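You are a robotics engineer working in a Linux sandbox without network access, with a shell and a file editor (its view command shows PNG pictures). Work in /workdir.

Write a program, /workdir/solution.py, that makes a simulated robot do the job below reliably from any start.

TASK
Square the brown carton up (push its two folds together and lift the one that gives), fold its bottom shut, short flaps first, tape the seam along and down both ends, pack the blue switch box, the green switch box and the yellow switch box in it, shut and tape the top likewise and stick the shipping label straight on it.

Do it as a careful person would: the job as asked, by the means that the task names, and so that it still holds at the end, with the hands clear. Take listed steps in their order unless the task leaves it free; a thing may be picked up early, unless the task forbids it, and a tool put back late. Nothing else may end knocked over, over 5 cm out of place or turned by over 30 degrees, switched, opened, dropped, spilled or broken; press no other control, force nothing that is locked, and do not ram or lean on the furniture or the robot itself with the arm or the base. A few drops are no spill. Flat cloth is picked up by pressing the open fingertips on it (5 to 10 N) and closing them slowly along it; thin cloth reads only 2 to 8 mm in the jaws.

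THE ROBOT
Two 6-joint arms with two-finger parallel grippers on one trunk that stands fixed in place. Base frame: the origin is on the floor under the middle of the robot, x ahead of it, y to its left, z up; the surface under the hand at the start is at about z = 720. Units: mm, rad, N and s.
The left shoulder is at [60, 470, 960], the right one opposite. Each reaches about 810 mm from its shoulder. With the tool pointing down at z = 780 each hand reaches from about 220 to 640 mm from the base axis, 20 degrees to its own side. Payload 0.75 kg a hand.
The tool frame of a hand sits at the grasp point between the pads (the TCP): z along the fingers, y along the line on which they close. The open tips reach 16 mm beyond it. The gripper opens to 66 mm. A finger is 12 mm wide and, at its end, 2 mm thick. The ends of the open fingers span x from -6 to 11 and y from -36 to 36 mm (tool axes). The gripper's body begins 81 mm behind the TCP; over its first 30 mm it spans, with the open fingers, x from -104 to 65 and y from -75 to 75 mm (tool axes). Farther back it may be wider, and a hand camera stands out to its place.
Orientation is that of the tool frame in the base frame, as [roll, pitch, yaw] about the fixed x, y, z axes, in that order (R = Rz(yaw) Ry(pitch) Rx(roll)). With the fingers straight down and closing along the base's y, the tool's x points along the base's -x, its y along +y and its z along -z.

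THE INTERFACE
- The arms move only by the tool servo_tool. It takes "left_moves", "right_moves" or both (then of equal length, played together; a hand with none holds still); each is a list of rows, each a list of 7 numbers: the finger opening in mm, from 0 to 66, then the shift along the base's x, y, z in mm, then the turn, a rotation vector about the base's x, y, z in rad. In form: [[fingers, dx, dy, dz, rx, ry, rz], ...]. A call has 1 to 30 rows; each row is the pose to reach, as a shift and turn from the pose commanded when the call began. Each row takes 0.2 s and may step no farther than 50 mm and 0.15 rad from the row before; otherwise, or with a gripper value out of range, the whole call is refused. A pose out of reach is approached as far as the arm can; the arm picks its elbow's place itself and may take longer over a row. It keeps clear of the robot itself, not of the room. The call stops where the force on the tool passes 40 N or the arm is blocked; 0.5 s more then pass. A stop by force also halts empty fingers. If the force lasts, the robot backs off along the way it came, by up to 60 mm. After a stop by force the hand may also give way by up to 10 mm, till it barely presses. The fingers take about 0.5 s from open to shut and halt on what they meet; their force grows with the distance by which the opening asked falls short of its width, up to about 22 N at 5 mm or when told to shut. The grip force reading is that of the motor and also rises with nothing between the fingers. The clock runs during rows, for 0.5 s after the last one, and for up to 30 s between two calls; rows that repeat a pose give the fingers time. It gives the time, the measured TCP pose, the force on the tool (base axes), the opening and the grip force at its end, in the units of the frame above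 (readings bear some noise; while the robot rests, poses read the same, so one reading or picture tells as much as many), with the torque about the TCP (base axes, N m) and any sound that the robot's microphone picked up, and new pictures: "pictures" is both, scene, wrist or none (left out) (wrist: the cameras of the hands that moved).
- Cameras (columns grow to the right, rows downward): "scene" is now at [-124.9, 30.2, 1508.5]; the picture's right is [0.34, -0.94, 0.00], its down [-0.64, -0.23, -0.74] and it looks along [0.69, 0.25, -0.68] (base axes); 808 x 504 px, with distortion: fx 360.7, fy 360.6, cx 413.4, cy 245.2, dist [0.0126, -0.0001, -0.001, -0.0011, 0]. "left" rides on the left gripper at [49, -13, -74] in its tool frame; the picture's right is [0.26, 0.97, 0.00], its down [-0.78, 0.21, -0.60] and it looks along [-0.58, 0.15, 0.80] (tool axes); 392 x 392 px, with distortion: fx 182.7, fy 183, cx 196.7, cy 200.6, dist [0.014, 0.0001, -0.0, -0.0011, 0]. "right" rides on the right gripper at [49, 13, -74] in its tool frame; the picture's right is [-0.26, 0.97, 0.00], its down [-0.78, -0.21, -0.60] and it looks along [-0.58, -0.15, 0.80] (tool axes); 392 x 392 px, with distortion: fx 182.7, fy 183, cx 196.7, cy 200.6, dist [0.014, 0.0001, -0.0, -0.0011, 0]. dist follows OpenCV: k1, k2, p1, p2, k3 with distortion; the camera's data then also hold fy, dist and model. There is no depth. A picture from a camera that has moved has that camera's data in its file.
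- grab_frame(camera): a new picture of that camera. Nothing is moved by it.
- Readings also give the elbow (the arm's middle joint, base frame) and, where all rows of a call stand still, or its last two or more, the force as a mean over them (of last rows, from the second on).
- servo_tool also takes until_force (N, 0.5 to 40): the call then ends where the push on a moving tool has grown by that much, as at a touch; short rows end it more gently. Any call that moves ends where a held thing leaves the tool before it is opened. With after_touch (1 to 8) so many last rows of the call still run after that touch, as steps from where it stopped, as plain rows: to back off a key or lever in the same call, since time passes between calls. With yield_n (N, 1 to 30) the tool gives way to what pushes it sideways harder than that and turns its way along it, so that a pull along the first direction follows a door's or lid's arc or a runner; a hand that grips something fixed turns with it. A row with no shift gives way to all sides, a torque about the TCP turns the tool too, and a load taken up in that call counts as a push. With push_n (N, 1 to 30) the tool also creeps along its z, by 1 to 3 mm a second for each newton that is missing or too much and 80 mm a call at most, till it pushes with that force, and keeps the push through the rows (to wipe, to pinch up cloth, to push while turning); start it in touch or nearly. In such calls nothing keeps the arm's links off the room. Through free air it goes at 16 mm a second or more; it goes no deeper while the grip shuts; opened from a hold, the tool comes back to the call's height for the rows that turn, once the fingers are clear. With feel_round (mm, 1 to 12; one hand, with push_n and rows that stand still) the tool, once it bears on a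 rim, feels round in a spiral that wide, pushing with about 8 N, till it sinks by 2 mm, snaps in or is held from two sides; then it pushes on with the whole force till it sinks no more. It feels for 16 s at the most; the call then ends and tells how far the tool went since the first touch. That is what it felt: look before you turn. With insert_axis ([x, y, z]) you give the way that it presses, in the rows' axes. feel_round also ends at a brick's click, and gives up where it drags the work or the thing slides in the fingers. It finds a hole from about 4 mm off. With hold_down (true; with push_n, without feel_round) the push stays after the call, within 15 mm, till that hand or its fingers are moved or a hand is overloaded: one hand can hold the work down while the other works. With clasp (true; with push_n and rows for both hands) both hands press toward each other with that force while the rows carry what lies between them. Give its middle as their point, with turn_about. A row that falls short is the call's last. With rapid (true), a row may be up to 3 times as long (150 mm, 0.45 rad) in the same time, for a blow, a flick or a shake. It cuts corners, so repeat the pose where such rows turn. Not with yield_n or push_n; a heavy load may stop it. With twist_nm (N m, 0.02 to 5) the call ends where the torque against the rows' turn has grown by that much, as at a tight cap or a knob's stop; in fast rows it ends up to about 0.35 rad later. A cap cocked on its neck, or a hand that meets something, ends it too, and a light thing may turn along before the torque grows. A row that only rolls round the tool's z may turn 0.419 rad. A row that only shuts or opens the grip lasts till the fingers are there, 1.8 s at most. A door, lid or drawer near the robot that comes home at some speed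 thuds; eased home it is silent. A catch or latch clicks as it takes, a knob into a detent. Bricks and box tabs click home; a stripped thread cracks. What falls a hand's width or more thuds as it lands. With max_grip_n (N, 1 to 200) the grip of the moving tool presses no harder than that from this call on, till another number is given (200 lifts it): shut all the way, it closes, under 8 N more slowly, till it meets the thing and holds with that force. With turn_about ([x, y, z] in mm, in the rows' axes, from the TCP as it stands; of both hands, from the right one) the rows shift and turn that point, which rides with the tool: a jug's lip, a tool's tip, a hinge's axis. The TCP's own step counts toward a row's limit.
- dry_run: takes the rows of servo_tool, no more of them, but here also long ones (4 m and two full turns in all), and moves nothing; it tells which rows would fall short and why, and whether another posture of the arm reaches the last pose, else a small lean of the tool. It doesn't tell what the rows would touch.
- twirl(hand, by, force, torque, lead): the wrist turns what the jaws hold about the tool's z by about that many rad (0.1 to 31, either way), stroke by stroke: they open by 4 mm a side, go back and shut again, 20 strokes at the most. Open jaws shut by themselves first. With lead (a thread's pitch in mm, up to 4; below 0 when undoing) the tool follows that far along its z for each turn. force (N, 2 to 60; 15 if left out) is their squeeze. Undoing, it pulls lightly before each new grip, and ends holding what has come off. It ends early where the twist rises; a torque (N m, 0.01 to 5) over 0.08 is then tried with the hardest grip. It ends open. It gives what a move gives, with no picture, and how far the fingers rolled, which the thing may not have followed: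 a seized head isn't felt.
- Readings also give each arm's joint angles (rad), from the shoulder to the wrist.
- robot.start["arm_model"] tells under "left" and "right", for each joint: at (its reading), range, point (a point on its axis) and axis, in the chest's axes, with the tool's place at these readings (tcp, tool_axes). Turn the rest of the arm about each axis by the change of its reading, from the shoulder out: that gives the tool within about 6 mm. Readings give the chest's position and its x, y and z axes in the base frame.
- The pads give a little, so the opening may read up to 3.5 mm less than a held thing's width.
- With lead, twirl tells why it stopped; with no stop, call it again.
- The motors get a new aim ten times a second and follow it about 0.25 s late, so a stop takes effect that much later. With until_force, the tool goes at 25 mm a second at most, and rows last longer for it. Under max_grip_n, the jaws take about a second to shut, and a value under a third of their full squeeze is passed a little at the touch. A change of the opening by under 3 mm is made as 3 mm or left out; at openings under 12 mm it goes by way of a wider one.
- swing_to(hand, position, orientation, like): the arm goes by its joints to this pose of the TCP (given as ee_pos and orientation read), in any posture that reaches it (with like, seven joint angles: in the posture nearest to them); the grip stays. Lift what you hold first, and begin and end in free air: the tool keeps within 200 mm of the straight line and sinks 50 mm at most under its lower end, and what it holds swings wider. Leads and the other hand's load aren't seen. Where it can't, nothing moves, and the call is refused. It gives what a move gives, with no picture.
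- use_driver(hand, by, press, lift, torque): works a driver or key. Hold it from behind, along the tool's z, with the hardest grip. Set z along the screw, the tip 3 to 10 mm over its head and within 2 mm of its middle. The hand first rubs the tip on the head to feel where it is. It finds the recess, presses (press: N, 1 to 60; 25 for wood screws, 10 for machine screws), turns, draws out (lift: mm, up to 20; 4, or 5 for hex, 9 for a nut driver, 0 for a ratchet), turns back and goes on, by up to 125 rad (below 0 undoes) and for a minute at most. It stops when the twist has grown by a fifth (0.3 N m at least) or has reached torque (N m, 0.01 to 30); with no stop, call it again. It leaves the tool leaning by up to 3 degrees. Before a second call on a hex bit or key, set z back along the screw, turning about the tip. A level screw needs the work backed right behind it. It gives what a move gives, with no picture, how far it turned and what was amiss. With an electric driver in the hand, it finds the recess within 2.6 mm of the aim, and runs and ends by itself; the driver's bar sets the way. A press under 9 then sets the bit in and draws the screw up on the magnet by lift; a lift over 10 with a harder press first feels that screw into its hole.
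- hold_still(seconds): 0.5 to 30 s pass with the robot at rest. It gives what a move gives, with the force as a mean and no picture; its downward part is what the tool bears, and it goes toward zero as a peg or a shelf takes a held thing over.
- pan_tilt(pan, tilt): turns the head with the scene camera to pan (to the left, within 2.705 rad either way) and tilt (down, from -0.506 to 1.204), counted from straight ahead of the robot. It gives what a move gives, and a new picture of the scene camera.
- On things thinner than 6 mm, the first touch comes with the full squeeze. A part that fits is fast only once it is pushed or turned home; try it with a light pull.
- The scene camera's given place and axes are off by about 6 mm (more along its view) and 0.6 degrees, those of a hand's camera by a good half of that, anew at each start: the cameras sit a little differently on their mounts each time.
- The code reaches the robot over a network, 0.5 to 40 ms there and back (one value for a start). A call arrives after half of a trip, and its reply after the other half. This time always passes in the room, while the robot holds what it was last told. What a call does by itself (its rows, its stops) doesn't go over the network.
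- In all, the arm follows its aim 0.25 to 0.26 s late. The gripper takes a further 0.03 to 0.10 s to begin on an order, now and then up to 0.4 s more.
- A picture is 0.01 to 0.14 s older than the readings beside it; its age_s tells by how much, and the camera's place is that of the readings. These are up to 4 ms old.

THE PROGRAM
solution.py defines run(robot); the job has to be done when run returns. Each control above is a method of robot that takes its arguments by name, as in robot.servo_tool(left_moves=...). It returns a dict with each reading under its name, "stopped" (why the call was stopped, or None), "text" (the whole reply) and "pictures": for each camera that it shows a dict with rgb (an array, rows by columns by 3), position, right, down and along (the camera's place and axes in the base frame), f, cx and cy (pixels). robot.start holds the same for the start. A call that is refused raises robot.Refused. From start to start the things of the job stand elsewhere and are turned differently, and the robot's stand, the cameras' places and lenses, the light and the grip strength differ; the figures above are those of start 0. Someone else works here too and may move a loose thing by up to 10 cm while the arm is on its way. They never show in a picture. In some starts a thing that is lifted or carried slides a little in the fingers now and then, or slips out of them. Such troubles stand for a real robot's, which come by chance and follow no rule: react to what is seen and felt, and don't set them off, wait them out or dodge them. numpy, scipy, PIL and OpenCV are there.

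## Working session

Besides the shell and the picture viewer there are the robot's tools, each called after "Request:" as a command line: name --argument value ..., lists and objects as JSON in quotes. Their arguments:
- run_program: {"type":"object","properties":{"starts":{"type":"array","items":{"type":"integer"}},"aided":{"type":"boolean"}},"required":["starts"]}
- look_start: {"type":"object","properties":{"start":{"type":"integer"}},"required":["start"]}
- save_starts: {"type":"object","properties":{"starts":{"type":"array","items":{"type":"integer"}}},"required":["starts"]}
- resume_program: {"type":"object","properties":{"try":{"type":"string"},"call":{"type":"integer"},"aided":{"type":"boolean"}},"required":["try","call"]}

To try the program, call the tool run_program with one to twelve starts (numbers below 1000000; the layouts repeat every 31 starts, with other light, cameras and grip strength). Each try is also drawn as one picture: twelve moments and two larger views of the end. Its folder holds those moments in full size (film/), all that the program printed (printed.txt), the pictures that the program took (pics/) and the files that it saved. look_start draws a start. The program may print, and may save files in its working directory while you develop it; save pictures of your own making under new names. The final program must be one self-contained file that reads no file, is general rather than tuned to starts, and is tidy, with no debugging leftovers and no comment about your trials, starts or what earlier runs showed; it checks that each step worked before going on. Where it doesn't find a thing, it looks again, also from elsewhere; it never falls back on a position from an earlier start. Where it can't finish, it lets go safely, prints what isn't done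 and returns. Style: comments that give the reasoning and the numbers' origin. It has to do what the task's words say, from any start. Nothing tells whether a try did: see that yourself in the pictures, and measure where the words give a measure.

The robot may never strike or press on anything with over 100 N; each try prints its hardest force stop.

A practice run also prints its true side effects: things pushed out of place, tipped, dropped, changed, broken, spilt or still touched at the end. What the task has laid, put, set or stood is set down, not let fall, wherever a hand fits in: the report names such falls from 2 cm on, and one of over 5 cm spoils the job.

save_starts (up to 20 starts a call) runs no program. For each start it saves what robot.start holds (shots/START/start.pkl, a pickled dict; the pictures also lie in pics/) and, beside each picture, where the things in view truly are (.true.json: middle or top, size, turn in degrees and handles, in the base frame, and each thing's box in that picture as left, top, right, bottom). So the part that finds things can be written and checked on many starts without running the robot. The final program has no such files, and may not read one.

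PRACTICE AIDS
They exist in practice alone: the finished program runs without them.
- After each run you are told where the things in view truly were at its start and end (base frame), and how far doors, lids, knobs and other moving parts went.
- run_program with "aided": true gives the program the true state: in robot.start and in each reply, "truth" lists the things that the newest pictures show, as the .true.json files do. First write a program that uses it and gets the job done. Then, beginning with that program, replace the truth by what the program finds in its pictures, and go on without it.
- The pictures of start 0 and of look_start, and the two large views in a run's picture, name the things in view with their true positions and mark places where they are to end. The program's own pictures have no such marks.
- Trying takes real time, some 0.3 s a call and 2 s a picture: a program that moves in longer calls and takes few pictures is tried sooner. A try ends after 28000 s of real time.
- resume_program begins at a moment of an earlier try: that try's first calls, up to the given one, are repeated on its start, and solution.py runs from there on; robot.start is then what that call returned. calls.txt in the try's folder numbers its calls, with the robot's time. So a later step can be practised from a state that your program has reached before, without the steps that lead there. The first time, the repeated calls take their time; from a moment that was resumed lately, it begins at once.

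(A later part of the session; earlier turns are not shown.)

```bash
cd /workdir && awk '/STEP 4/{f=1} f' runs/106_start158/log.txt | grep "TROUBLE\|GAVE\|!\|drag gun\|turn over\|lie f\|gun \[\|gun place\|gun home" | grep -v "heard: rip$" | cut -c1-150 | head -60
```

```text
   gun place [ 453.9 -574.9    6.9] [1.0, 1.0]
   gun place [ 454.5 -575.1    6.7] [1.0, 1.0]
   !168 stopped in row 5 (right hand): the held thing left the tool; the commanded pose is now the measured one
   TROUBLE the right hand has lost what it held
   lie flat: 16472 [ 452. -586.   12.] upside down: 8564 [ 452. -586.   36.] on its roll: 12853 [ 452. -602.   12.] on its roller: 11142 [ 444. -586. 
   lie flat: 5589 [ 490. -602.    0.] upside down: 4029 [ 490. -602.   24.] on its roll: 6239 [ 490. -602.   12.] on its roller: 3000 [ 490. -602.   1
   lie flat: 34369 [ 448. -586.    8.] upside down: 14495 [ 448. -590.   32.] on its roll: 19467 [ 448. -594.   16.] on its roller: 16933 [ 444. -586.
   gun place [ 446.8 -587.5    7.6] [1.0, 1.0]
   gun place [ 447.1 -587.9    7.4] [1.0, 1.0]
   !188 heard: thud
   !188 stopped in row 13 (right hand): the held thing left the tool; the commanded pose is now the measured one
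   TROUBLE the right hand has lost what it held
   lie flat: 4394 [ 476. -720.  336.] upside down: 4819 [ 460. -720.    0.] on its roll: 5250 [ 476. -720.  348.] on its roller: 12468 [ 468. -704.   
   lie flat: 3653 [ 490. -728.  336.] upside down: 3092 [ 490. -696.   12.] on its roll: 3562 [ 490. -752.  336.] on its roller: 8287 [ 490. -728.  34
   lie flat: 5151 [ 468. -704.  -16.] upside down: 8676 [ 464. -712.    4.] on its roll: 12613 [ 464. -720.  -12.] on its roller: 24766 [ 460. -716.  
   lie flat: 4845 [ 476. -672.  348.] upside down: 5088 [ 460. -680.   12.] on its roll: 3892 [ 476. -672.    0.] on its roller: 13237 [ 468. -656.   
   lie flat: 3303 [ 490. -680.  348.] upside down: 3246 [ 490. -680.   12.] on its roller: 7636 [ 490. -656.   12.]
   lie flat: 6307 [ 472. -664.   -8.] upside down: 8740 [ 464. -660.   20.] on its roll: 11686 [ 464. -668.    4.] on its roller: 25230 [ 464. -664.  
   lie flat: 5196 [ 460. -626.    0.] upside down: 5581 [ 452. -602.   36.] on its roll: 6351 [ 460. -634.   12.] on its roller: 11839 [ 452. -626.   
   lie flat: 6226 [ 456. -610.    8.] upside down: 8629 [ 456. -614.   32.] on its roll: 11441 [ 456. -614.   20.] on its roller: 24427 [ 452. -610.  
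   lie flat: 4358 [ 444. -586.   12.] upside down: 5018 [ 444. -594.   36.] on its roll: 5987 [ 444. -586.   24.] on its roller: 13011 [ 428. -570.   
   lie flat: 5830 [ 428. -562.   24.] upside down: 8928 [ 424. -558.   52.] on its roll: 12389 [ 428. -566.   36.] on its roller: 23273 [ 424. -562.  
   lie flat: 3127 [ 396. -530.   36.] upside down: 4942 [ 420. -554.   48.] on its roll: 4269 [ 396. -538.   48.] on its roller: 11170 [ 388. -538.   
   lie flat: 5429 [ 392. -522.   40.] upside down: 7558 [ 384. -522.   68.] on its roll: 12120 [ 392. -526.   52.] on its roller: 22459 [ 384. -526.  
   lie flat: 4311 [ 340. -486.   60.] upside down: 6360 [ 344. -498.   80.] on its roll: 12366 [ 344. -502.   68.] on its roller: 21268 [ 340. -502.  
   TROUBLE the right hand has lost what it held
   lie flat: 3472 [ 196. -494.  108.] upside down: 4700 [ 252. -478.  108.] on its roll: 13915 [ 244. -490.  100.] on its roller: 16449 [ 244. -490.  
   lie flat: 6792 [ 180. -494.  104.] upside down: 4467 [ 228. -494.  108.] on its roll: 13435 [ 212. -502.  104.] on its roller: 13399 [ 220. -502.  
   !279 right hand out of reach, approached as far as the arm can: row 1 (row 1: the arm would meet the robot's body; short by 9.0 mm and 0.0 rad)
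   TROUBLE a hand was stopped (out of reach)
   lie flat: 2998 [ 172. -498.  108.] upside down: 4671 [ 228. -494.  108.] on its roll: 12659 [ 212. -502.  104.] on its roller: 12979 [ 220. -502.  
   !293 right hand out of reach, approached as far as the arm can: row 17 (row 17: the arm would meet the robot's body; short by 13.0 mm and 0.0 rad)
   TROUBLE a hand was stopped (out of reach)
   lie flat: 6438 [ 204. -486.   92.] upside down: 5948 [ 252. -490.   96.] on its roll: 12462 [ 244. -498.   88.] on its roller: 16194 [ 236. -498.  
   lie flat: 5023 [ 200. -486.   92.] upside down: 4813 [ 248. -490.   96.] on its roll: 10805 [ 240. -498.   88.] on its roller: 14743 [ 240. -498.  
   lie flat: 3901 [ 188. -486.   96.] upside down: 4270 [ 236. -490.  100.] on its roll: 10391 [ 212. -498.  100.] on its roller: 13859 [ 224. -498.  
   !325 right hand out of reach, approached as far as the arm can: row 17 (row 17: the arm would meet the robot's body; short by 9.0 mm and 0.0 rad)
   TROUBLE a hand was stopped (out of reach)
   lie flat: 2932 [ 188. -486.   96.] upside down: 2930 [ 236. -486.  100.] on its roll: 8850 [ 208. -498.  100.] on its roller: 12494 [ 224. -498.   
   !339 right hand out of reach, approached as far as the arm can: row 17 (row 17: the arm would meet the robot's body; short by 10.0 mm and 0.0 rad)
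   TROUBLE a hand was stopped (out of reach)
   TROUBLE a hand was stopped (out of reach)
   lie flat: 4069 [ 196. -490.   92.] on its roll: 7863 [ 232. -494.   88.] on its roller: 11328 [ 232. -498.   88.]
   lie flat: 4479 [ 204. -486.   92.] upside down: 5747 [ 252. -486.   96.] on its roll: 12146 [ 244. -498.   88.] on its roller: 16730 [ 244. -498.  
   lie flat: 5369 [ 204. -486.   92.] upside down: 5798 [ 252. -490.   96.] on its roll: 11304 [ 244. -498.   88.] on its roller: 16433 [ 244. -498.  
   lie flat: 4850 [ 204. -486.   92.] upside down: 5652 [ 252. -486.   96.] on its roll: 11029 [ 244. -498.   88.] on its roller: 16124 [ 244. -498.  
   lie flat: 5457 [ 204. -482.   92.] upside down: 5527 [ 252. -486.   96.] on its roll: 11586 [ 240. -498.   88.] on its roller: 15705 [ 240. -498.  
   !403 right hand out of reach, approached as far as the arm can: row 16 (row 16: the arm would meet the robot's body; short by 9.0 mm and 0.0 rad)
   TROUBLE a hand was stopped (out of reach)
   lie flat: 5951 [ 228. -506.   72.] upside down: 4904 [ 212. -506.  108.] on its roll: 7706 [ 212. -506.   96.] on its roller: 7164 [ 212. -506.   9
   !420 right hand out of reach, approached as far as the arm can: row 16 (row 16: the arm would meet the robot's body; short by 3.0 mm and 0.0 rad)
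   TROUBLE a hand was stopped (out of reach)
   lie flat: 7988 [ 252. -506.   84.] upside down: 5805 [ 244. -506.  108.] on its roll: 5438 [ 220. -506.  108.] on its roller: 5887 [ 252. -506.   9
   lie flat: 17376 [ 244. -498.   88.] upside down: 10348 [ 252. -502.  104.] on its roll: 13990 [ 240. -506.  100.] on its roller: 13299 [ 232. -502.
   drag gun [ 244. -498.   88.] 21.811159033448178 -8.18884096655182 right [ 89.  -13.5   0. ] [ 0.3 -0.1 -0.9]
   !434 right hand out of reach, approached as far as the arm can: row 2 (row 2: the arm would meet the robot's body; short by 5.0 mm and 0.0 rad)
   TROUBLE a hand was stopped (out of reach)
   TROUBLE a hand was stopped (out of reach)
   lie flat: 8030 [ 252. -506.   84.] upside down: 5829 [ 244. -506.  108.] on its roll: 6203 [ 220. -506.  108.] on its roller: 5923 [ 252. -506.   9
   lie flat: 17548 [ 244. -498.   88.] upside down: 10375 [ 252. -502.  104.] on its roll: 14037 [ 232. -506.  104.] on its roller: 13258 [ 260. -506.
```

```bash
cd /workdir && wc -l src/* && cat src/m_pack.py
```

```text
   145 src/a_geom.py
   216 src/b_arm.py
   207 src/c_vision.py
   115 src/d_things.py
   186 src/e_find.py
   102 src/f_travel.py
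   109 src/g_survey.py
   176 src/h_job.py
   125 src/i_square.py
   119 src/j_shut.py
   268 src/k_tape.py
   108 src/ka_fallen.py
    58 src/l_turn.py
   228 src/m_pack.py
   104 src/n_label.py
   147 src/o_room.py
   151 src/p_run.py
  2564 total
# ----------------------------------------------------------------------------------------------
# The switch boxes.  A box's frame lies under its middle, x along it; a grip is the hand in that frame.
# ----------------------------------------------------------------------------------------------
BOX_MASS = 0.2
BOX_BALLS = np.array([(x, 0, BOX[2] / 2, 38) for x in (-38, 0, 38)])
FLOOR = 2 * CARD + 0.5             # of the carton, over the bench


def box_grip(dip, ahead=0.0):
    return hand_at(vec(ahead, 0, BOX[2] - 19), aim(0, dip))


# Only at this slant does the hand fit between the long flaps: its camera then ends 110 mm before
# the fingertips and its mount 35 mm beyond them, so the box is held that far beyond its middle.
PACKING_GRIP = box_grip(60, 30)
PLAIN_GRIPS = [box_grip(dip) for dip in (80, 65, 50)] + [box_grip(65, ahead) for ahead in (-36, 30)]
OFF_MIDDLE = 27.0                  # the gripper, 154 mm wide, gets no nearer to an end of the carton
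RELAY = vec(350, 20)               # where both hands get at a box with ease
STRETCHED = 1.14                   # rad at the shoulder; leaning out farther, its motor cannot lift a box
HEMMED_IN = -2.0                   # mm of room; the balls that stand for the fingers are about that much too large
SLOT = 76.0                        # the room that a box needs with the fingers beside it


def reaching(place, grip, opening=OPEN):
    """The hand's way down onto a box at this place."""
    grasp = compose(on_bench(place), grip)
    return [(*raised(grasp, height), opening) for height in (110, 35, 0)]


def way_to_box(job, arm, place, grips, obstacles):
    """The best way down to a box that stands there: its merit, the grip, and the place end for end as it
    suits.  The fingers count as closed on it, as their slanted backs just nudge a close neighbour aside."""
    options = []
    for grip, spot in itertools.product(grips, (place, place + np.pi * Z)):
        path = reaching(spot, grip, BOX[1])
        merit = min(job.merit(arm, path, obstacles), AMPLE)
        if merit > -np.inf:
            merit = min(merit, 250 * (STRETCHED - inverse(arm.side, *path[-1][:2])[1]))
        options.append((merit, grip, spot))
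    return max(options, key=lambda option: option[0])


def on_the_bench(job):
    """A test of a box's place.  The bench's sides may lie close, but what stands on it shows how far it goes."""
    across = np.concatenate([shape.centres[:, 1] + s * np.abs(shape.axes[:, 1]).sum(1) for shape in job.shapes() for s in (1, -1)])
    return lambda place: all(across.min() + 26 < y < across.max() - 26 for y in placed(BOX_BALLS, place)[:, 1])


def drag_box(job, colour):
    obstacles, safe = job.things(colour), on_the_bench(job)
    job.places[colour] = drag(job, job.rig.arms, colour, BOX_BALLS, BOX[2], 5.0, RELAY, lambda place: safe(place) and any(
        way_to_box(job, arm, place, PLAIN_GRIPS, obstacles)[0] >= AMPLE for arm in job.rig.arms))


def take_box(job, arm, colour, grip):
    """Lift the box; False if it has gone, or had to be drawn into the open first."""
    place = way_to_box(job, arm, job.places[colour], [grip], job.things(colour))[2]
    job.begin({arm: reaching(place, grip)})
    for stage, options in ((1, {}), (2, {"speed": 50, "until_force": 20})):
        camera = job.rig.look(arm.side)
        place = Fit(lambda x: [(camera, box_shape(colour, x))], place, (5, 5, 0.06), (14, 9, 6, 4), spacing=4).x
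        say('   box',colour,place/(1,1,DEG),round(filled(camera, box_shape(colour, place)),2))
        if filled(camera, box_shape(colour, place)) < 0.7:
            break
        if not job.rig.move({arm: [reaching(place, grip)[stage]]}, **options) or arm.pose[0][2] > arm.target[0][2] + 7:
            job.move({arm: reaching(place, grip)[:1]})     # a finger has come down on something
            drag_box(job, colour)
            return False
    else:
        job.rig.grip(arm, 0, rest=2)
    if not BOX[2] - 6 < arm.width < BOX[1] + 5:
        job.let_go(arm)
        job.move({arm: reaching(place, grip)[:1]})
        job.note(colour, find_box(job.rig.look(arm.side), colour))
        return False
    del job.places[colour]
    job.carried = (arm, colour, place, grip)
    p, R = invert(grip)
    arm.load, arm.held = (BOX_MASS, p + R @ (BOX[2] / 2 * Z)), moved(BOX_BALLS, (p, R))
    job.back_off(arm, 100, 100)
    return True


def set_box_down(job, arm, colour, place, grip):
    path = reaching(place, grip, 0.0)
    job.begin({arm: path})
    job.move({arm: [raised(path[2], 15)]})
    job.move({arm: path[2:]}, 30, push={arm: -1 * Z}, rest=1)
    job.let_go(arm)
    job.places[colour] = place
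    job.back_off(arm, 90)


def place_for_box(job, colour, holds, reserved):
    """One of these arms and grips, and a place to which it can bring the box, clear of the reserved balls; or
    None.  Best is one from which the right hand can pack it, else one that the left can come back to."""
    standing = Carton("upright", WORK).shape()
    now, later = job.things(colour), joined(job.things(colour, "carton"), standing)
    others = joined(job.things(colour, "bench"), standing)
    safe, spots = on_the_bench(job), []
    for x, y in sorted(((x, y) for x in range(320, 680, 20) for y in range(-600, 400, 20)), key=lambda s: norm(s - RELAY)):
        for turn in (0, -30, 30, -60, 60, 90):
            spot = vec(x, y, heading(vec(x, y) - shoulder("right")[:2]) + turn * DEG)
            balls = placed(BOX_BALLS, spot)
            if safe(spot):
                spots.append((min([clearance(balls, others)] + [gap_between(balls, zone) + 6 for zone in reserved]), spot))
    for need, direct in ((AMPLE - 1, True), (3, True), (3, False))[:2 + len(reserved)]:
        for spot in (spot for room, spot in spots if room > need):
            if not direct or way_to_box(job, job.right, spot, [PACKING_GRIP], later)[0] > need:
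                for arm, grip in holds:
                    merit, _, place = way_to_box(job, arm, spot, [grip], now if direct else joined(now, later))
                    if merit > need and (direct or arm is job.left):
                        return arm, grip, place
    return None


def shift_box(job, colour, *reserved):
    """Set the box down in a better place; False if there is none."""
    holds = sorted(((way_to_box(job, arm, job.places[colour], [grip], job.things(colour))[0], arm, grip)
                    for grip in PLAIN_GRIPS for arm in (job.right, job.left)), key=lambda hold: -hold[0])
    if holds[0][0] < HEMMED_IN:
        drag_box(job, colour)
        return True
    plan = place_for_box(job, colour, [hold[1:] for hold in holds if hold[0] > min(holds[0][0] - 2, 3)], reserved)
    say('   shift',colour,job.places[colour]/(1,1,DEG),plan and (plan[0].side,plan[2]/(1,1,DEG)))
    if plan:
        arm, grip, place = plan
        if take_box(job, arm, colour, grip):
            set_box_down(job, arm, colour, place, grip)
    return bool(plan)


def empty_hands(job):
    """What a mishap has left in a hand goes back where it stood."""
    for arm in job.rig.arms:
        if arm.load and arm.load[0] == BOX_MASS:
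            set_box_down(job, *job.carried)
        elif arm.load:
            put_gun_back(job)


def in_carton(carton, x, y):
    """The place of a box that lies across the carton."""
    return vec(*carton.at(x, y, 0)[:2], carton.place[2] + SQUARE)


def look_inside(job):
    """For each box in the carton, from where to where it reaches along the carton."""
    arm, carton = job.right, job.carton
    R = aim(carton.place[2] / DEG + 90, 98)
    job.begin({arm: [(*hand_at(carton.at(0, -35, 205), R, local=CAMERA_AT), OPEN)]})
    camera, (p, R), inside = job.rig.look("right"), carton.pose, {}
    for colour in BOXES:
        place = find_box(camera, colour, FLOOR)
        if place is not None:
            x, y, _ = (on_bench(place)[0] - p) @ R
            half = np.abs(level(place[2] - carton.place[2])) @ BOX / 2
            if abs(x) < LENGTH / 2 and abs(y) < WIDTH / 2:
                inside[colour] = (x - half, x + half)
            say('   inside',colour,np.round((x,y,half)))
    return inside


def free_span(inside):
    """The stretch of the carton's floor without a box on it that the hand can best get at."""
    ends = [-LENGTH / 2, *np.ravel(sorted(inside.values())), LENGTH / 2]
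    return max(zip(ends[::2], ends[1::2]), key=lambda span: np.ptp(np.clip(span, -65, 65)))


def make_room(job, low, high):
    """Push the boxes to the carton's ends with the backs of the fingers."""
    arm, carton = job.right, job.carton

    def pushing(x, height, opening):
        return (*compose(on_bench(in_carton(carton, x, 12), FLOOR + height + 7), box_grip(68, 17)), opening)

    start = np.clip((low + high) / 2, -24, 24)
    job.begin({arm: [pushing(start, 170, 0.0), pushing(start, 0, 0.0)]})
    if not job.carton_stayed():
        return
    job.move({arm: [pushing(start, 130, 0.0), pushing(start, 32, 0.0)]}, 120)
    job.move({arm: [pushing(start, 0, 0.0)]}, 60)
    for edge, x in ((low, -18), (high, 18)):
        if abs(edge) < 50:
            # Opened at a stroke, the fingers would knock the box over.
            job.move({arm: [pushing(start + k * (x - start), 0, arm.opening + k * (OPEN - arm.opening))
                            for k in np.linspace(0.2, 1, 5)]}, 40, rest=1)
            start = x
    job.move({arm: [pushing(start / 2, 30, OPEN), pushing(start / 2, 170, OPEN)]}, 120)


def put_in(job, x):
    arm, carton = job.right, job.carton

    def carrying(y, height, opening=0.0):
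        return (*compose(on_bench(in_carton(carton, x, y), FLOOR + height), PACKING_GRIP), opening)

    job.begin({arm: [carrying(2, 225), carrying(12, 0)]})
    if not job.carton_stayed():
        raise Jammed("the carton has been moved")
    job.move({arm: [carrying(2, 160), carrying(12, 110), carrying(12, 12)]}, 100)
    job.move({arm: [carrying(12, 0)]}, 30, push={arm: -1 * Z}, rest=1)
    job.let_go(arm, 62.0)
    job.move({arm: [carrying(12, 38, 62.0), carrying(12, 170, 62.0), carrying(12, 200, 62.0)]}, 120)


def pack_next(job):
    """One step toward a packed carton; True once all the boxes are seen to lie in it."""
    empty_hands(job)
    if not carton_at_work(job):
        return False
    inside = look_inside(job) if set(BOXES) - set(job.places) else {}
    waiting = [colour for colour in BOXES if colour not in inside]
    if not waiting:
        return True
    colour, (low, high) = waiting[0], free_span(inside)
    # The first box goes toward the left end, the second toward the right, the last between them.
    x = np.clip((-OFF_MIDDLE, OFF_MIDDLE, (low + high) / 2)[len(inside)], -OFF_MIDDLE, OFF_MIDDLE)
    if min(x - low, high - x) < SLOT / 2:
        make_room(job, low, high)
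    elif colour not in job.places:
        job.places[colour] = job.search(colour)
    elif way_to_box(job, job.right, job.places[colour], [PACKING_GRIP], job.things(colour))[0] > 2:
        if take_box(job, job.right, colour, PACKING_GRIP):
            put_in(job, x)
    elif not shift_box(job, colour):
        raise Failed(f"the {colour} box is out of reach")
    return False
```

```bash
cd /workdir && cat src/ka_fallen.py && cat src/h_job.py
```

```text
# ----------------------------------------------------------------------------------------------
# A tape gun that has slipped out of the hand may lie out of reach, on an edge or upside down.
# ----------------------------------------------------------------------------------------------
# The gun's frame over its place.  Unless it lies flat, it also rests on its handle's end.
GUN_LIES = {"flat": (np.zeros(3), np.eye(3)), "upside down": (GUN_HEIGHT * Z, rot_x(np.pi) @ rot_y(4 * DEG)),
            "on its roll": (vec(0, -28.5, 53), rot_x(-SQUARE) @ rot_z(-20.4 * DEG)),
            "on its roller": (vec(0, 28.5, 59), rot_x(SQUARE) @ rot_z(6.3 * DEG))}
# Its steel plate, its red parts and its orange parts, from whichever side it is seen.
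GUN_PARTS = (joined(block("steel", (100, 54, 3), (-17, -20, 1.5)), block("steel", (90, 40, 3)).posed((vec(58, -37, 1.5), rot_z(-27 * DEG)))),
             joined(GUN[0], drum("red", 35, 52, (0, 0, 29.4), 8)), joined(GUN[2], block("roll", (22, 22, 48), ROLLER)))
HANDLE_END = vec(-166, -26.3, 22)


def match_gun(cameras, spot, within, angles, cell):
    """Each lie is drawn as the cameras would see it at this spot, and slid over their pictures.  The
    best match: the square millimetres that it explains, its lie and its place."""
    rim = int(within / cell)
    steps = np.arange(-rim - 220 // cell, rim + 220 // cell + 1) * cell
    ground = np.stack(np.meshgrid(spot[0] + steps, spot[1] + steps, BENCH + 35, indexing="ij"), -1)[:, :, 0]
    middle, votes, options = ground[rim:-rim, rim:-rim], [], []
    for camera in cameras:
        warmth, lit = camera.at("hue", ground).sum(-1), camera.at("light", ground) > 60
        warm = np.clip(6 * (warmth - np.median(warmth)) - 0.5, 0, 1)       # redder than the bench, even in a glare
        votes.append([(2 * layer - 1) * lit for layer in (camera.at("pink", ground), warm)])
    for lie, angle in itertools.product(GUN_LIES, angles):
        pose, scores = compose(on_bench(vec(*spot[:2], angle)), GUN_LIES[lie]), []
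        for camera, layers in zip(cameras, votes):
            nearest = np.argmin([part.posed(pose).depth(camera.p, middle.reshape(-1, 3) - camera.p) for part in GUN_PARTS], 0)
            scores.append([cv2.matchTemplate(layer, np.float32(drawn.reshape(middle.shape[:2])), cv2.TM_CCORR)
                           for layer, drawn in zip(layers, (nearest == 1, nearest > 0))])
        red, warm = np.sum(scores, 0)
        total = red + np.minimum(0.5 * warm, 2 * red)      # the carton is as warm, but has no red
        i, j = np.unravel_index(np.argmax(total), total.shape)
        options.append((total[i, j] * cell ** 2, lie, vec(spot[0] + cell * (i - rim), spot[1] + cell * (j - rim), angle)))
    say('   lie',*[f'{n}: {s:.0f} {x/(1,1,DEG)}' for s,n,x in (max((o for o in options if o[1]==l),key=lambda o:o[0]) for l in GUN_LIES) if s>2500])
    return max(options, key=lambda option: option[0])


def find_fallen_gun(camera):
    """Roughly the place of the gun however it lies, or None."""
    area, _, place = max((match_gun([camera], spot, 160, np.arange(0, 360, 12) * DEG, 8) for spot in itertools.product((340, 650), (-800, -490, -180))),
                         key=lambda option: option[0])
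    return place if area > 1800 else None


def gun_found(job):
    """Look for the gun, and closely at how it lies.  True if it lies flat; else it is brought to lie so."""
    arm = job.right
    place = job.places["gun"] = job.search("fallen gun", arm)
    head, spot = job.rig.look(), on_bench(place)[0] - 50 * level(place[2])
    try:
        job.begin({arm: job.best(arm, [[(*viewing(spot, aim(heading(spot - shoulder("right")) / DEG, dip), 350), OPEN)] for dip in (110, 90, 70)])})
        _, lie, place = match_gun([head, job.rig.look("right")], place, 40, place[2] + np.arange(-20, 21, 4) * DEG, 4)
        job.places["gun"] = place
        if lie != "flat":
            (turn_gun_over if lie == "upside down" else topple_gun)(job, GUN_LIES[lie])
    finally:
        job.note("gun", None)
    job.note("gun", place if lie == "flat" else None)
    return lie == "flat"


def slide_gun(job, top):
    drag(job, [job.right], "gun", GUN_BALLS, top, 10.0, shoulder("right"), lambda place: gun_room(job, place) > 3)


def topple_gun(job, lie):
    """Push a gun that stands on an edge over onto its plate, by the top of its roll."""
    arm, place = job.right, job.places["gun"]
    way, top = -compose(on_bench(place), lie)[1][:, 2], on_bench(place, lie[0][2] + 32)[0]
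    if norm((top + 100 * way - shoulder("right"))[:2]) > 640:      # it would fall out of reach
        return slide_gun(job, lie[0][2] + 53)
    path = job.best(arm, [[hand_at(top + along * way + up * Z, aim(heading(top - shoulder("right")) / DEG + skew, dip), 0.0)
                           for along, up in ((-60, 110), (-60, 0), (22, 0), (22, 110))]
                          for dip in (90, 70, 50) for skew in (0, 30, -30)], "gun")
    job.begin({arm: path})
    job.move({arm: path[1:]}, 60)


def turn_gun_over(job, lie):
    """Lifted by its handle's end in a light grip, the gun comes to hang nose down, and can be laid down on its plate."""
    arm, place, obstacles = job.right, job.places["gun"], job.things("gun", "bench")
    grip, ahead = compose(compose(on_bench(place), lie), (HANDLE_END, np.eye(3)))[0], level(place[2])
    length, options = NOSE[0] - HANDLE_END[0], []
    for (x, y, way), onward, dip, turn in itertools.product(
            ((370, -600, 180), (400, -480, 135), (400, -740, -135), (470, -760, -90), (470, -480, 90), (560, -560, 0)), (150, 50), (90, 70, 50, 110), (0, 180)):
        lift = [(grip + shift, aim(place[2] / DEG + turn, dip), opening) for shift, opening in (
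            (100 * Z, 50.0), (0 * Z, 50.0), (200 * Z + 0.4 * onward * ahead, 0.0), ((length + 20) * Z + onward * ahead, 0.0))]
        lay = [(vec(x, y, grip[2] + up) + length * (np.sin(tilt * DEG) * Z - np.cos(tilt * DEG) * level(way * DEG)), aim(way + turn + 180, 90), 0.0)
               for up, tilt in ((20, 90), (-35, 88), (-35, 75), (-30, 60), (-25, 45), (-20, 30), (-10, 15), (0, 0))]
        trail = np.linspace(lift[-1][0], lay[0][0], 9), np.linspace(lay[0][0], lay[-1][0], 9)
        room = clearance(np.array([(*point[:2], BENCH + 50, 60) for point in np.vstack(trail)]), obstacles)
        options.append((min(room, job.merit(arm, lift + lay, obstacles)), lift + lay))
        if options[-1][0] > AMPLE:
            break
    room, path = max(options, key=lambda option: option[0])
    if room < -10:
        return slide_gun(job, GUN_HEIGHT)
    say('   turn over',len(options),max(o[0] for o in options),path[3][0],path[4][0],path[-1][0])
    job.begin({arm: path})
    job.move({arm: path[1:2]}, 60)
    try:
        job.rig.grip(arm, 0, rest=4, max_grip_n=10)
        job.move({arm: path[2:5]}, 100)
        job.move({arm: path[5:]}, 70)
    finally:
        job.rig.grip(arm, 50.0, rest=1, max_grip_n=200)
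    job.back_off(arm, 100)
# ----------------------------------------------------------------------------------------------
# The state of the job, and what all its steps need.
# ----------------------------------------------------------------------------------------------
# Where the carton stands to be shut and taped: both hands reach all of it, each from its own end.
WORK = vec(420, -200, -70 * DEG)
AMPLE = 10.0       # mm of room that count as enough on a straight move


class Job:
    def __init__(self, rig):
        self.rig, self.left, self.right = rig, rig.left, rig.right
        self.carton = None
        self.places = {}                   # of the boxes, the "gun" and the "label", while on the bench
        self.gun_home = None
        self.carried = None                # (arm, colour, where it stood, grip) of the last box taken

    def shapes(self, *left_out):
        """The loose things."""
        shapes = [bulk_of(name, place) for name, place in self.places.items() if name not in left_out]
        return shapes + ([] if "carton" in left_out else [self.carton.shape()])

    def things(self, *left_out):
        """All that an arm has to keep clear of."""
        return joined(FURNITURE, *self.shapes(*left_out), *([] if "bench" in left_out else [BENCH_TOP]))

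    def park(self, *arms):
        for arm in arms or (self.right, self.left):
            travel(arm, PARKED, self.things())

    def merit(self, arm, path, obstacles, first=0):
        """The room round the arm on this path, in mm, or that left in the joints if it is scarcer."""
        joints = arm.plan(path)[1]
        if joints <= 0:
            return -np.inf
        postures = [inverse(arm.side, *pose[:2]) for pose in path]
        balls = np.vstack([arm_balls(arm, q, *pose[2:]) for q, pose in zip(postures[first:], path[first:])])
        bend = min(q[4] for q in postures)                 # a straight wrist may flip over
        return min(80 * joints, 50 * bend, clearance(balls, obstacles))

    def best(self, arm, paths, *left_out):
        """The first of these paths that has ample room, or else the roomiest."""
        obstacles, merits = self.things(*left_out), []
        for path in paths:
            merits.append(self.merit(arm, path, obstacles))
            if merits[-1] > AMPLE:
                break
        return paths[int(np.argmax(merits))]

    def begin(self, paths):
        """Bring each hand to the first pose of its path, in a posture that suits all of it."""
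        postures = {arm: arm.plan(path) for arm, path in paths.items()}
        for arm, (q, room) in postures.items():
            if room < 0:
                raise Failed(f"the {arm.side} hand cannot reach its work")
        for arm, (q, _) in postures.items():
            travel(arm, q, self.things())
            if len(paths[arm][0]) > 2 and paths[arm][0][2] != arm.opening and not arm.load:
                self.rig.grip(arm, paths[arm][0][2])

    def move(self, paths, speed=150.0, **options):
        """A move in which nothing should stop the hands."""
        if not self.rig.move(paths, speed, **options):
            raise Jammed(f"a hand was stopped ({self.rig.reading['stopped'] or 'out of reach'})")

    def back_off(self, arm, by, speed=120.0):
        self.move({arm: [raised(arm.target, by)]}, speed)

    def let_go(self, arm, opening=OPEN):
        arm.unload()
        self.rig.grip(arm, opening, rest=1)

    def withdraw(self, *arms):
        """After a mishap: get each hand away from what it is at, upward or backward as there is room."""
        obstacles = self.things()
        for arm in arms or (self.right, self.left):
            if np.abs(arm.goal - PARKED).max() < 0.01:
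                continue
            if not arm.load:
                self.let_go(arm, max(arm.opening, min(arm.width + 14, OPEN)))
            back = -arm.target[1][:, 2]
            paths = [[arm.target] + [raised(arm.target, k * way) for k in (0.3, 0.6, 1)]
                     for way in (150 * Z, 90 * back + 40 * Z, 70 * Z, 50 * back)]
            path = max(paths, key=lambda p: sum(self.merit(arm, [p[0], pose], obstacles, 1) for pose in p[1:]))
            with contextlib.suppress(Failed):      # as far as it reaches
                for pose in path[1:]:
                    self.rig.move({arm: [pose]}, 80)
            self.rig.resync(arm)

    def note(self, name, place):
        """A thing was not where it was thought to be, but here; None if that is not known."""
        self.places.pop(name, None)
        if place is not None:
            self.places[name] = place

    def look_round(self, *arms):
        """With the arms out of the way, bring the places of the loose things up to date."""
        self.park(*arms)
        camera, carton = self.rig.look(), self.carton.shape()

        def hidden(name, place):           # partly behind the carton, a thing seems to lie elsewhere
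            shape = bulk_of(name, place)
            return (carton.depth(camera.p, shape.points(*shape.outline(camera, 25)[:2]) - camera.p) < 1).mean() > 0.15

        for name, known in self.places.items():
            place = find_thing(camera, name)
            if place is not None and not (hidden(name, known) and hidden(name, place)):
                self.places[name] = place
        return camera

    def search(self, name, *arms):
        """The place of a loose thing: as the head sees it, or else one of these hands from over the bench."""
        self.park(*arms)
        place = find_thing(self.rig.look(), name)
        for arm, spot in ((self.right, (450, -480)), (self.left, (450, 170)), (self.right, (620, -280)), (self.left, (580, 0)), (self.right, (520, -750))):
            if place is None and arm in (arms or self.rig.arms):
                spot = vec(*spot, BENCH)
                self.begin({arm: [(*viewing(spot, aim(heading(spot - shoulder(arm.side)) / DEG, 105), 400), OPEN)]})
                place = find_thing(self.rig.look(arm.side), name)
                self.park(arm)
        if place is None:
            raise Failed(f"the {name} is not to be found")
        return place

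    def find_carton(self, *others, **unknown):
        """Look for the carton as it should now be, or as it may also be; first with the arms where they are."""
        for attempt in range(3):
            if attempt:
                self.park()
            if attempt == 2:
                unknown.update(within=220.0, turn=88)
            camera = self.rig.look()
            found = list(filter(None, (find_carton(camera, guess, **unknown) for guess in (self.carton, *others))))
            if found:
                self.carton = max(found, key=lambda carton: carton.share)
                return self.carton
        raise Failed("the carton is not to be seen as it should be")

    def carton_stayed(self):
        """With the hands about to touch it: is the carton still where it was seen?"""
        found, fit = refit([self.rig.look()], self.carton)
        return fit.share > 0.25 and norm((found.place - self.carton.place) * (1, 1, 130)) < 6


def together(*stages):
    """Paths for both hands from stages that each give a pose for both."""
    return {arm: [stage[arm] for stage in stages] for arm in stages[0]}


def drag(job, arms, name, balls, top, press, toward, will_do):
    """Draw a thing that lies too far off, or too close to something, away by a fingertip that presses
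    on its top.  Best is a place that will do for taking it; failing that, one nearer to `toward`."""
    place, obstacles, options = job.places[name], job.things(name, "bench"), []
    at_start = min(clearance(placed(balls, place), obstacles), 0)
    for far, turn, arm in itertools.product((45, 90, 135, 180), (0, 40, -40, 80, -80, 125, -125, 180), arms):
        way = level(heading(toward[:2] - place[:2]) + turn * DEG)
        goal = place + far * way
        path = job.best(arm, [[hand_at(vec(*spot[:2], BENCH + top + height), aim(heading(place - shoulder(arm.side)) / DEG, dip), 0.0, TIP_LOWEST)
                               for spot, height in ((place, 70), (place, 8), (place, 0), (goal, 0), (goal, 70))]
                              for dip in (70, 55, 40, 28)], name, "bench")
        room = min(job.merit(arm, path, obstacles), clearance(placed(balls, *between(place, goal)), obstacles) - at_start + 12, goal[0] - 330, 3)
        reached = goal - 20 * way          # the soft arm and the slipping finger lose that much
        options.append((room + (30 if will_do(reached) else 0.1 * far * np.cos(turn * DEG)), room, arm, way, path, reached))
        if options[-1][0] >= 33:
            break
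    _, room, arm, way, path, reached = max(options, key=lambda option: option[0])
    say('   drag',name,place/(1,1,DEG),_,room,arm.side,path[3][0]-path[2][0],path[0][1][:,2])
    if room < -40:                         # the board seldom stands as near as it is reckoned to
        raise Failed(f"the {name} lies out of reach")
    job.begin({arm: path})
    job.note(name, None)
    job.move({arm: path[1:2]}, 100)
    job.move({arm: path[2:3]}, 30, push={arm: -press * Z}, rest=1)
    job.move({arm: path[3:4]}, 50, push={arm: press * (0.6 * way - Z)})
    job.move({arm: [arm.target]}, push={arm: -0.5 * press * Z})
    job.move({arm: path[4:]}, 80)
    return reached
```

```bash
cd /workdir && cat src/b_arm.py && cat src/p_run.py
```

```text
# The joints are springs with dry friction.  Both were measured from commanded against read
# angles in free air; the link masses (kg) are those that explain the sag.
GIVE = vec(11.5, 5.0, 4.2, 11.0, 6.0, 85.0) * 1e-3     # rad for each N m
STICK = vec(1.5, 3.5, 7.0, 3.5, 3.5, 3.0) * 1e-3       # rad by which a moving joint trails
STICK_PER_NM = vec(0, 2.9, 0, 0, 0, 0) * 1e-3
OPEN = 66.0


class Failed(Exception):
    """A step did not work and cannot be put right."""


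class Jammed(Failed):
    """A hand met something that it should not have, or lost what it held."""


class Arm:
    """One arm, in true coordinates: the readings' errors are constant joint offsets, which the
    survey finds, and sag and friction are added to each command beforehand."""

    def __init__(self, rig, side):
        self.rig, self.side = rig, side
        self.offset = np.zeros(6)          # true joint angles less those read
        self.mount = np.zeros(6)           # true camera place less the given one, tool frame
        self.goal = self.read()            # true joint angles last aimed at
        self.sent = forward(side, self.goal)   # the pose that the controller holds
        self.sense = np.zeros(6)           # which way each joint last moved, -1 to 1
        self.opening = OPEN
        self.unload()

    def unload(self):
        self.point = TIP                   # where the tool pushes, tool frame
        self.load = None                   # (kg, centre in the tool frame) of a held thing
        self.held = ()                     # balls round that thing, tool frame

    def read(self):
        return np.delete(np.array(self.rig.reading[self.side + "_joint angles"], float), 2)

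    @property
    def pose(self):
        return forward(self.side, self.read() + self.offset)

    @property
    def target(self):
        return forward(self.side, self.goal)

    @property
    def tip(self):
        p, R = self.pose
        return p + R @ TIP

    @property
    def force(self):
        return np.array(self.rig.reading[self.side + "_ft_force"], float)

    @property
    def width(self):
        return float(self.rig.reading[self.side + "_grip_width"])

    def command(self, q, sense, push):
        """The pose to ask for so that the joints come to q and the tool pushes with `push`."""
        p, R, points, axes = chain(self.side, q)
        weights = [(0.25, 0.3 * points[1] + 0.7 * points[2], 2), (0.33, 0.4 * points[2] + 0.6 * points[3], 3),
                   (0.48, points[3] + R @ vec(-10, 0, 90), 6)]
        if self.load:
            weights.append((self.load[0], p + R @ self.load[1], 6))
        torque = np.zeros(6)
        for kg, centre, joints in weights:
            torque[:joints] += (np.cross(centre - points, -9.81 * kg * Z) * axes).sum(1)[:joints] / 1000
        pushing = (np.cross(p + R @ self.point - points, push) * axes).sum(1) / 1000
        lead = (STICK + STICK_PER_NM * np.abs(torque)) * sense + GIVE * (pushing - torque)
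        return forward(self.side, np.clip(q - self.offset + lead, JOINT_LOW + 0.003, JOINT_HIGH - 0.003))

    def solve(self, p, R, near=None):
        q = inverse(self.side, np.asarray(p, float), R, self.goal if near is None else near)
        if q is None or joint_room(q - self.offset) < 0:
            raise Failed(f"the {self.side} hand cannot reach {np.round(p)}")
        return q

    def plan(self, poses):
        """Joint angles for the first pose, in the wrist posture from which all of them can be
        followed with the most room to spare, and that room."""
        first = inverse(self.side, *poses[0][:2])
        if first is None:
            return None, -1.0
        options = []
        for start in (first, flipped(first)):
            q, room = start, joint_room(start - self.offset)
            for (p, R, *_), (p2, R2, *_) in zip(poses, poses[1:]):
                turn = to_rotvec(R2 @ R.T)
                count = 1 + int(max(norm(p2 - p) / 15, norm(turn) / 0.06))
                for k in np.arange(1, count + 1) / count:
                    q, before = inverse(self.side, p + (p2 - p) * k, from_rotvec(turn * k) @ R, q), q
                    if q is None:
                        return None, -1.0
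                    room = min(room, joint_room(q - self.offset), 0.9 - np.abs(q - before).max())
            options.append((min(room, 0.25) - 0.002 * np.abs(start - self.goal).sum(), start, room))
        return max(options, key=lambda option: option[0])[1:]


class Rig:
    """The robot: both arms, played together, and the cameras."""

    def __init__(self, robot):
        self.robot, self.reading = robot, robot.start
        self.left, self.right = Arm(self, "left"), Arm(self, "right")
        self.arms = (self.left, self.right)
        self.head = np.zeros(6)            # true place of the scene camera less the given one
        self.sounds = []                   # all that the microphone has picked up

    def call(self, name, **arguments):
        reply = getattr(self.robot, name)(**arguments)
        if "left_joint angles" in reply:
            self.reading = reply
        self.sounds += (reply.get("heard") or "").replace(",", " ").split()
        return reply

    def play(self, rows, push=None, rest=0, **options):
        """Play rows of (joint angles, opening), as many for each arm.  False if the robot stopped."""
        plans = {}
        for arm, steps in rows.items():
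            force = np.zeros(3) if push is None else np.asarray(push.get(arm, np.zeros(3)), float)
            q_before, sense, plans[arm] = arm.goal, arm.sense, []
            for q, opening in list(steps) + [steps[-1]] * rest:
                sense = np.clip(sense + (q - q_before) / 0.002, -1, 1)
                plans[arm].append((q, opening, sense, arm.command(q, sense, force)))
                q_before = q
        plans = self._within_step_limits(plans)
        count = len(next(iter(plans.values())))
        for first in range(0, count, 30):
            moves = {arm.side + "_moves": [
                [float(opening), *map(float, p - arm.sent[0]), *map(float, to_rotvec(R @ arm.sent[1].T))]
                for _, opening, _, (p, R) in plan[first:first + 30]] for arm, plan in plans.items()}
            reply = self.call("servo_tool", **moves, **options)
            stopped = bool(reply["stopped"])
            for arm, plan in plans.items():
                arm.goal, arm.opening, arm.sense, arm.sent = plan[first:first + 30][-1]
                if "out of reach" in reply["text"]:        # the rows have ended at the one that fell short
                    arm.sent = arm.command(arm.read() + arm.offset, arm.sense, np.zeros(3))
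                    stopped |= norm(arm.pose[0] - arm.target[0]) > 12
            for arm in self.arms:
                if stopped and arm in plans:
                    arm.goal = arm.read() + arm.offset
                if reply["stopped"]:                       # a stop leaves both arms where they are
                    arm.sent, arm.sense = forward(arm.side, arm.read()), np.zeros(6)
            for arm in self.arms:
                if arm.load and arm.width < 8:
                    arm.unload()
                    raise Jammed(f"the {arm.side} hand has lost what it held")
            if stopped:
                return False
        return True

    @staticmethod
    def _within_step_limits(plans):
        """Split any row that the added corrections made longer than servo_tool allows."""
        result = {arm: [] for arm in plans}
        before = {arm: arm.sent for arm in plans}
        for row in zip(*plans.values()):
            steps = {arm: (entry[3][0] - before[arm][0], to_rotvec(entry[3][1] @ before[arm][1].T))
                     for arm, entry in zip(plans, row)}
            parts = 1 + int(max(max(norm(d) / 48, norm(v) / 0.14) for d, v in steps.values()))
            for arm, entry in zip(plans, row):
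                (p, R), (d, v) = before[arm], steps[arm]
                result[arm] += [(*entry[:3], (p + d * k / parts, from_rotvec(v * k / parts) @ R))
                                for k in range(1, parts + 1)]
                before[arm] = entry[3]
        return result

    def move(self, paths, speed=150.0, **options):
        """Straight lines through poses, or (point, rotation, opening), as many for each arm."""
        rows = {arm: [] for arm in paths}
        now = {arm: (*arm.target, arm.opening, arm.goal) for arm in paths}
        for stage in zip(*paths.values()):
            legs = {arm: (np.asarray(to[0], float) - now[arm][0], to_rotvec(to[1] @ now[arm][1].T))
                    for arm, to in zip(paths, stage)}
            # A row lasts 0.2 s; a turn counts as the way of a point 250 mm from its axis.
            count = max(1, *(int(np.ceil(max(norm(d), 250 * norm(v)) / (0.2 * speed) - 0.01))
                             for d, v in legs.values()))
            for count in count * np.array([1, 2, 3, 5]):       # a nearly straight wrist whirls, and needs more rows
                postures = {arm: [now[arm][3]] for arm in paths}
                for (arm, (d, v)), k in itertools.product(legs.items(), np.arange(1, count + 1) / count):
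                    postures[arm].append(arm.solve(now[arm][0] + d * k, from_rotvec(v * k) @ now[arm][1], postures[arm][-1]))
                if max(np.abs(np.diff(steps, axis=0)).max() for steps in postures.values()) < 0.25:
                    break
            for arm, to in zip(paths, stage):
                opening = to[2] if len(to) > 2 else now[arm][2]
                rows[arm] += [(q, opening) for q in postures[arm][1:]]
                now[arm] = (now[arm][0] + legs[arm][0], to[1], opening, postures[arm][-1])
        return self.play(rows, **options)

    def swing(self, goals, **options):
        """Go by the joints to these angles: the way for large changes of posture."""
        count = 1
        for arm, q in goals.items():
            way = [forward(arm.side, arm.goal + (q - arm.goal) * k / 8) for k in range(9)]
            count = max(count, *(int(np.ceil(8 * max(norm(b[0] - a[0]) / 42, norm(to_rotvec(b[1] @ a[1].T)) / 0.13)))
                                 for a, b in zip(way, way[1:])), int(np.abs(q - arm.goal).max() / 0.15))
        return self.play({arm: [(arm.goal + (q - arm.goal) * k / count, arm.opening) for k in range(1, count + 1)]
                          for arm, q in goals.items()}, **options)

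    def grip(self, arm, opening, **options):
        return self.play({arm: [(arm.goal, opening)]}, **options)

    def resync(self, arm):
        """servo_tool's rows count from a pose that it does not tell; swing_to sets that pose."""
        p, R = arm.command(arm.goal, arm.sense, np.zeros(3))
        self.call("swing_to", hand=arm.side, position=[float(v) for v in p],
                  orientation=[float(v) for v in Rotation.from_matrix(R).as_euler("xyz")],
                  like=[float(v) for v in np.insert(arm.goal - arm.offset, 2, 0)])
        arm.sent = (p, R)

    def look(self, name="scene"):
        """A new picture, with its camera where it truly is."""
        picture = self.call("grab_frame", camera=name)["pictures"][name]
        return Camera(picture, self, name)
# ----------------------------------------------------------------------------------------------
# The job.  Each step begins with a look at how things stand, so it can be repeated till it is done.
# ----------------------------------------------------------------------------------------------
def repeat(job, step, tries, *arms):
    """Call the step till it tells that it is done.  After a mishap these arms, or both, withdraw."""
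    trouble = "it did not work"
    for attempt in range(tries):
        try:
            if step(attempt):
                return
        except Failed as error:
            trouble = error
            say('   TROUBLE',error)
            job.withdraw(*arms)
    raise Failed(trouble)


def get_bearings(job):
    job.places = survey(job.rig)
    job.carton = Carton("lying", job.places.pop("carton"), FOLDED)
    for name in (*BOXES, "gun", "label"):
        if name not in job.places:
            job.places[name] = job.search(name)


def open_carton(job):
    bites = itertools.cycle(BITES)

    def step(_):
        empty_hands(job)
        camera = job.look_round()
        if job.carton.corner < 8 * DEG:
            place = find_flat_carton(camera)
            if place is None:
                raise Failed("the flat carton is not to be seen")
            job.carton = Carton("lying", place, FOLDED)
            if not room_made(job):
                return False
        else:
            job.find_carton(corners=CORNERS, within=80.0, turn=16)
        return square_up(job, next(bites))

    repeat(job, step, 30)


def see_stance(job, *stances):
    """Look which of these stances the carton has; the one that it should have is tried first."""
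    camera = job.look_round()
    for within, turn in ((60.0, 16), (220.0, 88)):
        for stance in sorted(stances, key=lambda s: s != job.carton.stance):
            guess = job.carton.changed(stance=stance)
            shut = max(guess.flaps) > SQUARE / 2           # taped flaps keep it square
            found = find_carton(camera, guess, None if shut else CORNERS[-3:], within, turn)
            if found:
                job.carton = found
                return stance
    raise Failed("the carton is not to be seen as it should be")


def set_up(job, stance):
    """Stand the lying carton up where it is to be worked on."""
    def step(_):
        if see_stance(job, "lying", stance) == stance:
            return True
        stand_up(job, stance)

    repeat(job, step, 5)


def turn_over(job):
    def step(_):
        job.look_round()
        if job.find_carton(LAID_DOWN, Carton("inverted", WORK, upper=[SQUARE] * 4)).stance == "lying":
            return True
        move_carton(job, LAID_DOWN)

    repeat(job, step, 4)
    set_up(job, "upright")


def shut_flaps(job):
    def step(_):
        if not carton_at_work(job):
            return False
        if job.carton.flaps[BACK] > 30 * DEG:          # all four have been folded
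            hold_down(job)
        elif job.carton.flaps[FRONT] > 20 * DEG or fold_short_flaps(job):
            fold_long_flaps(job)
            job.park(job.right)
        else:
            return False
        if not flaps_are_shut(job):
            raise Jammed("the flaps are not shut")
        return True

    repeat(job, step, 6)


def tape_seam(job):
    def one_pass(attempt):
        if not job.right.load:
            repeat(job, lambda _: take_gun(job), 8, job.right)
        hold_down(job)
        return run_tape(job, 1 + 0.1 * attempt)

    for _ in range(2):
        job.gun_home = None
        repeat(job, one_pass, 5, job.right)
        repeat(job, lambda _: gun_returned(job), 10)
        if taped(job):
            return
    print("The tape was heard to go on, but is not seen all along the seam.")


STEPS = (("finding the things", get_bearings),
         ("squaring the carton up", open_carton),
         ("standing it bottom up", lambda job: set_up(job, "inverted")),
         ("folding the bottom shut", shut_flaps),
         ("taping the bottom", tape_seam),
         ("turning the carton over", turn_over),
         ("packing the boxes", lambda job: repeat(job, lambda _: pack_next(job), 24)),
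         ("folding the top shut", shut_flaps),
         ("taping the top", tape_seam),
         ("sticking the label on", lambda job: repeat(job, lambda _: stick_label(job), 3)))


def leave_off(job):
    """Put down what is held and get the hands clear, as far as that can be done."""
    for action in (job.withdraw, lambda: empty_hands(job), job.park):
        try:
            action()
        except (Failed, job.rig.robot.Refused) as error:
            print(f"While clearing away: {error}.")


def work(job, first=0):
    for number, (name, step) in list(enumerate(STEPS))[first:]:
        say('== STEP',number,name,'call',job.rig.n)
        try:
            step(job)
        except (Failed, job.rig.robot.Refused) as error:
            say('GAVE UP',error)
            print(f"Stopped, because {error}.  Not done: {', '.join(name for name, _ in STEPS[number:])}.")
            if job.carton:
                leave_off(job)
            return
    job.park()


def run(robot):
    work(Job(Rig(robot)))
```

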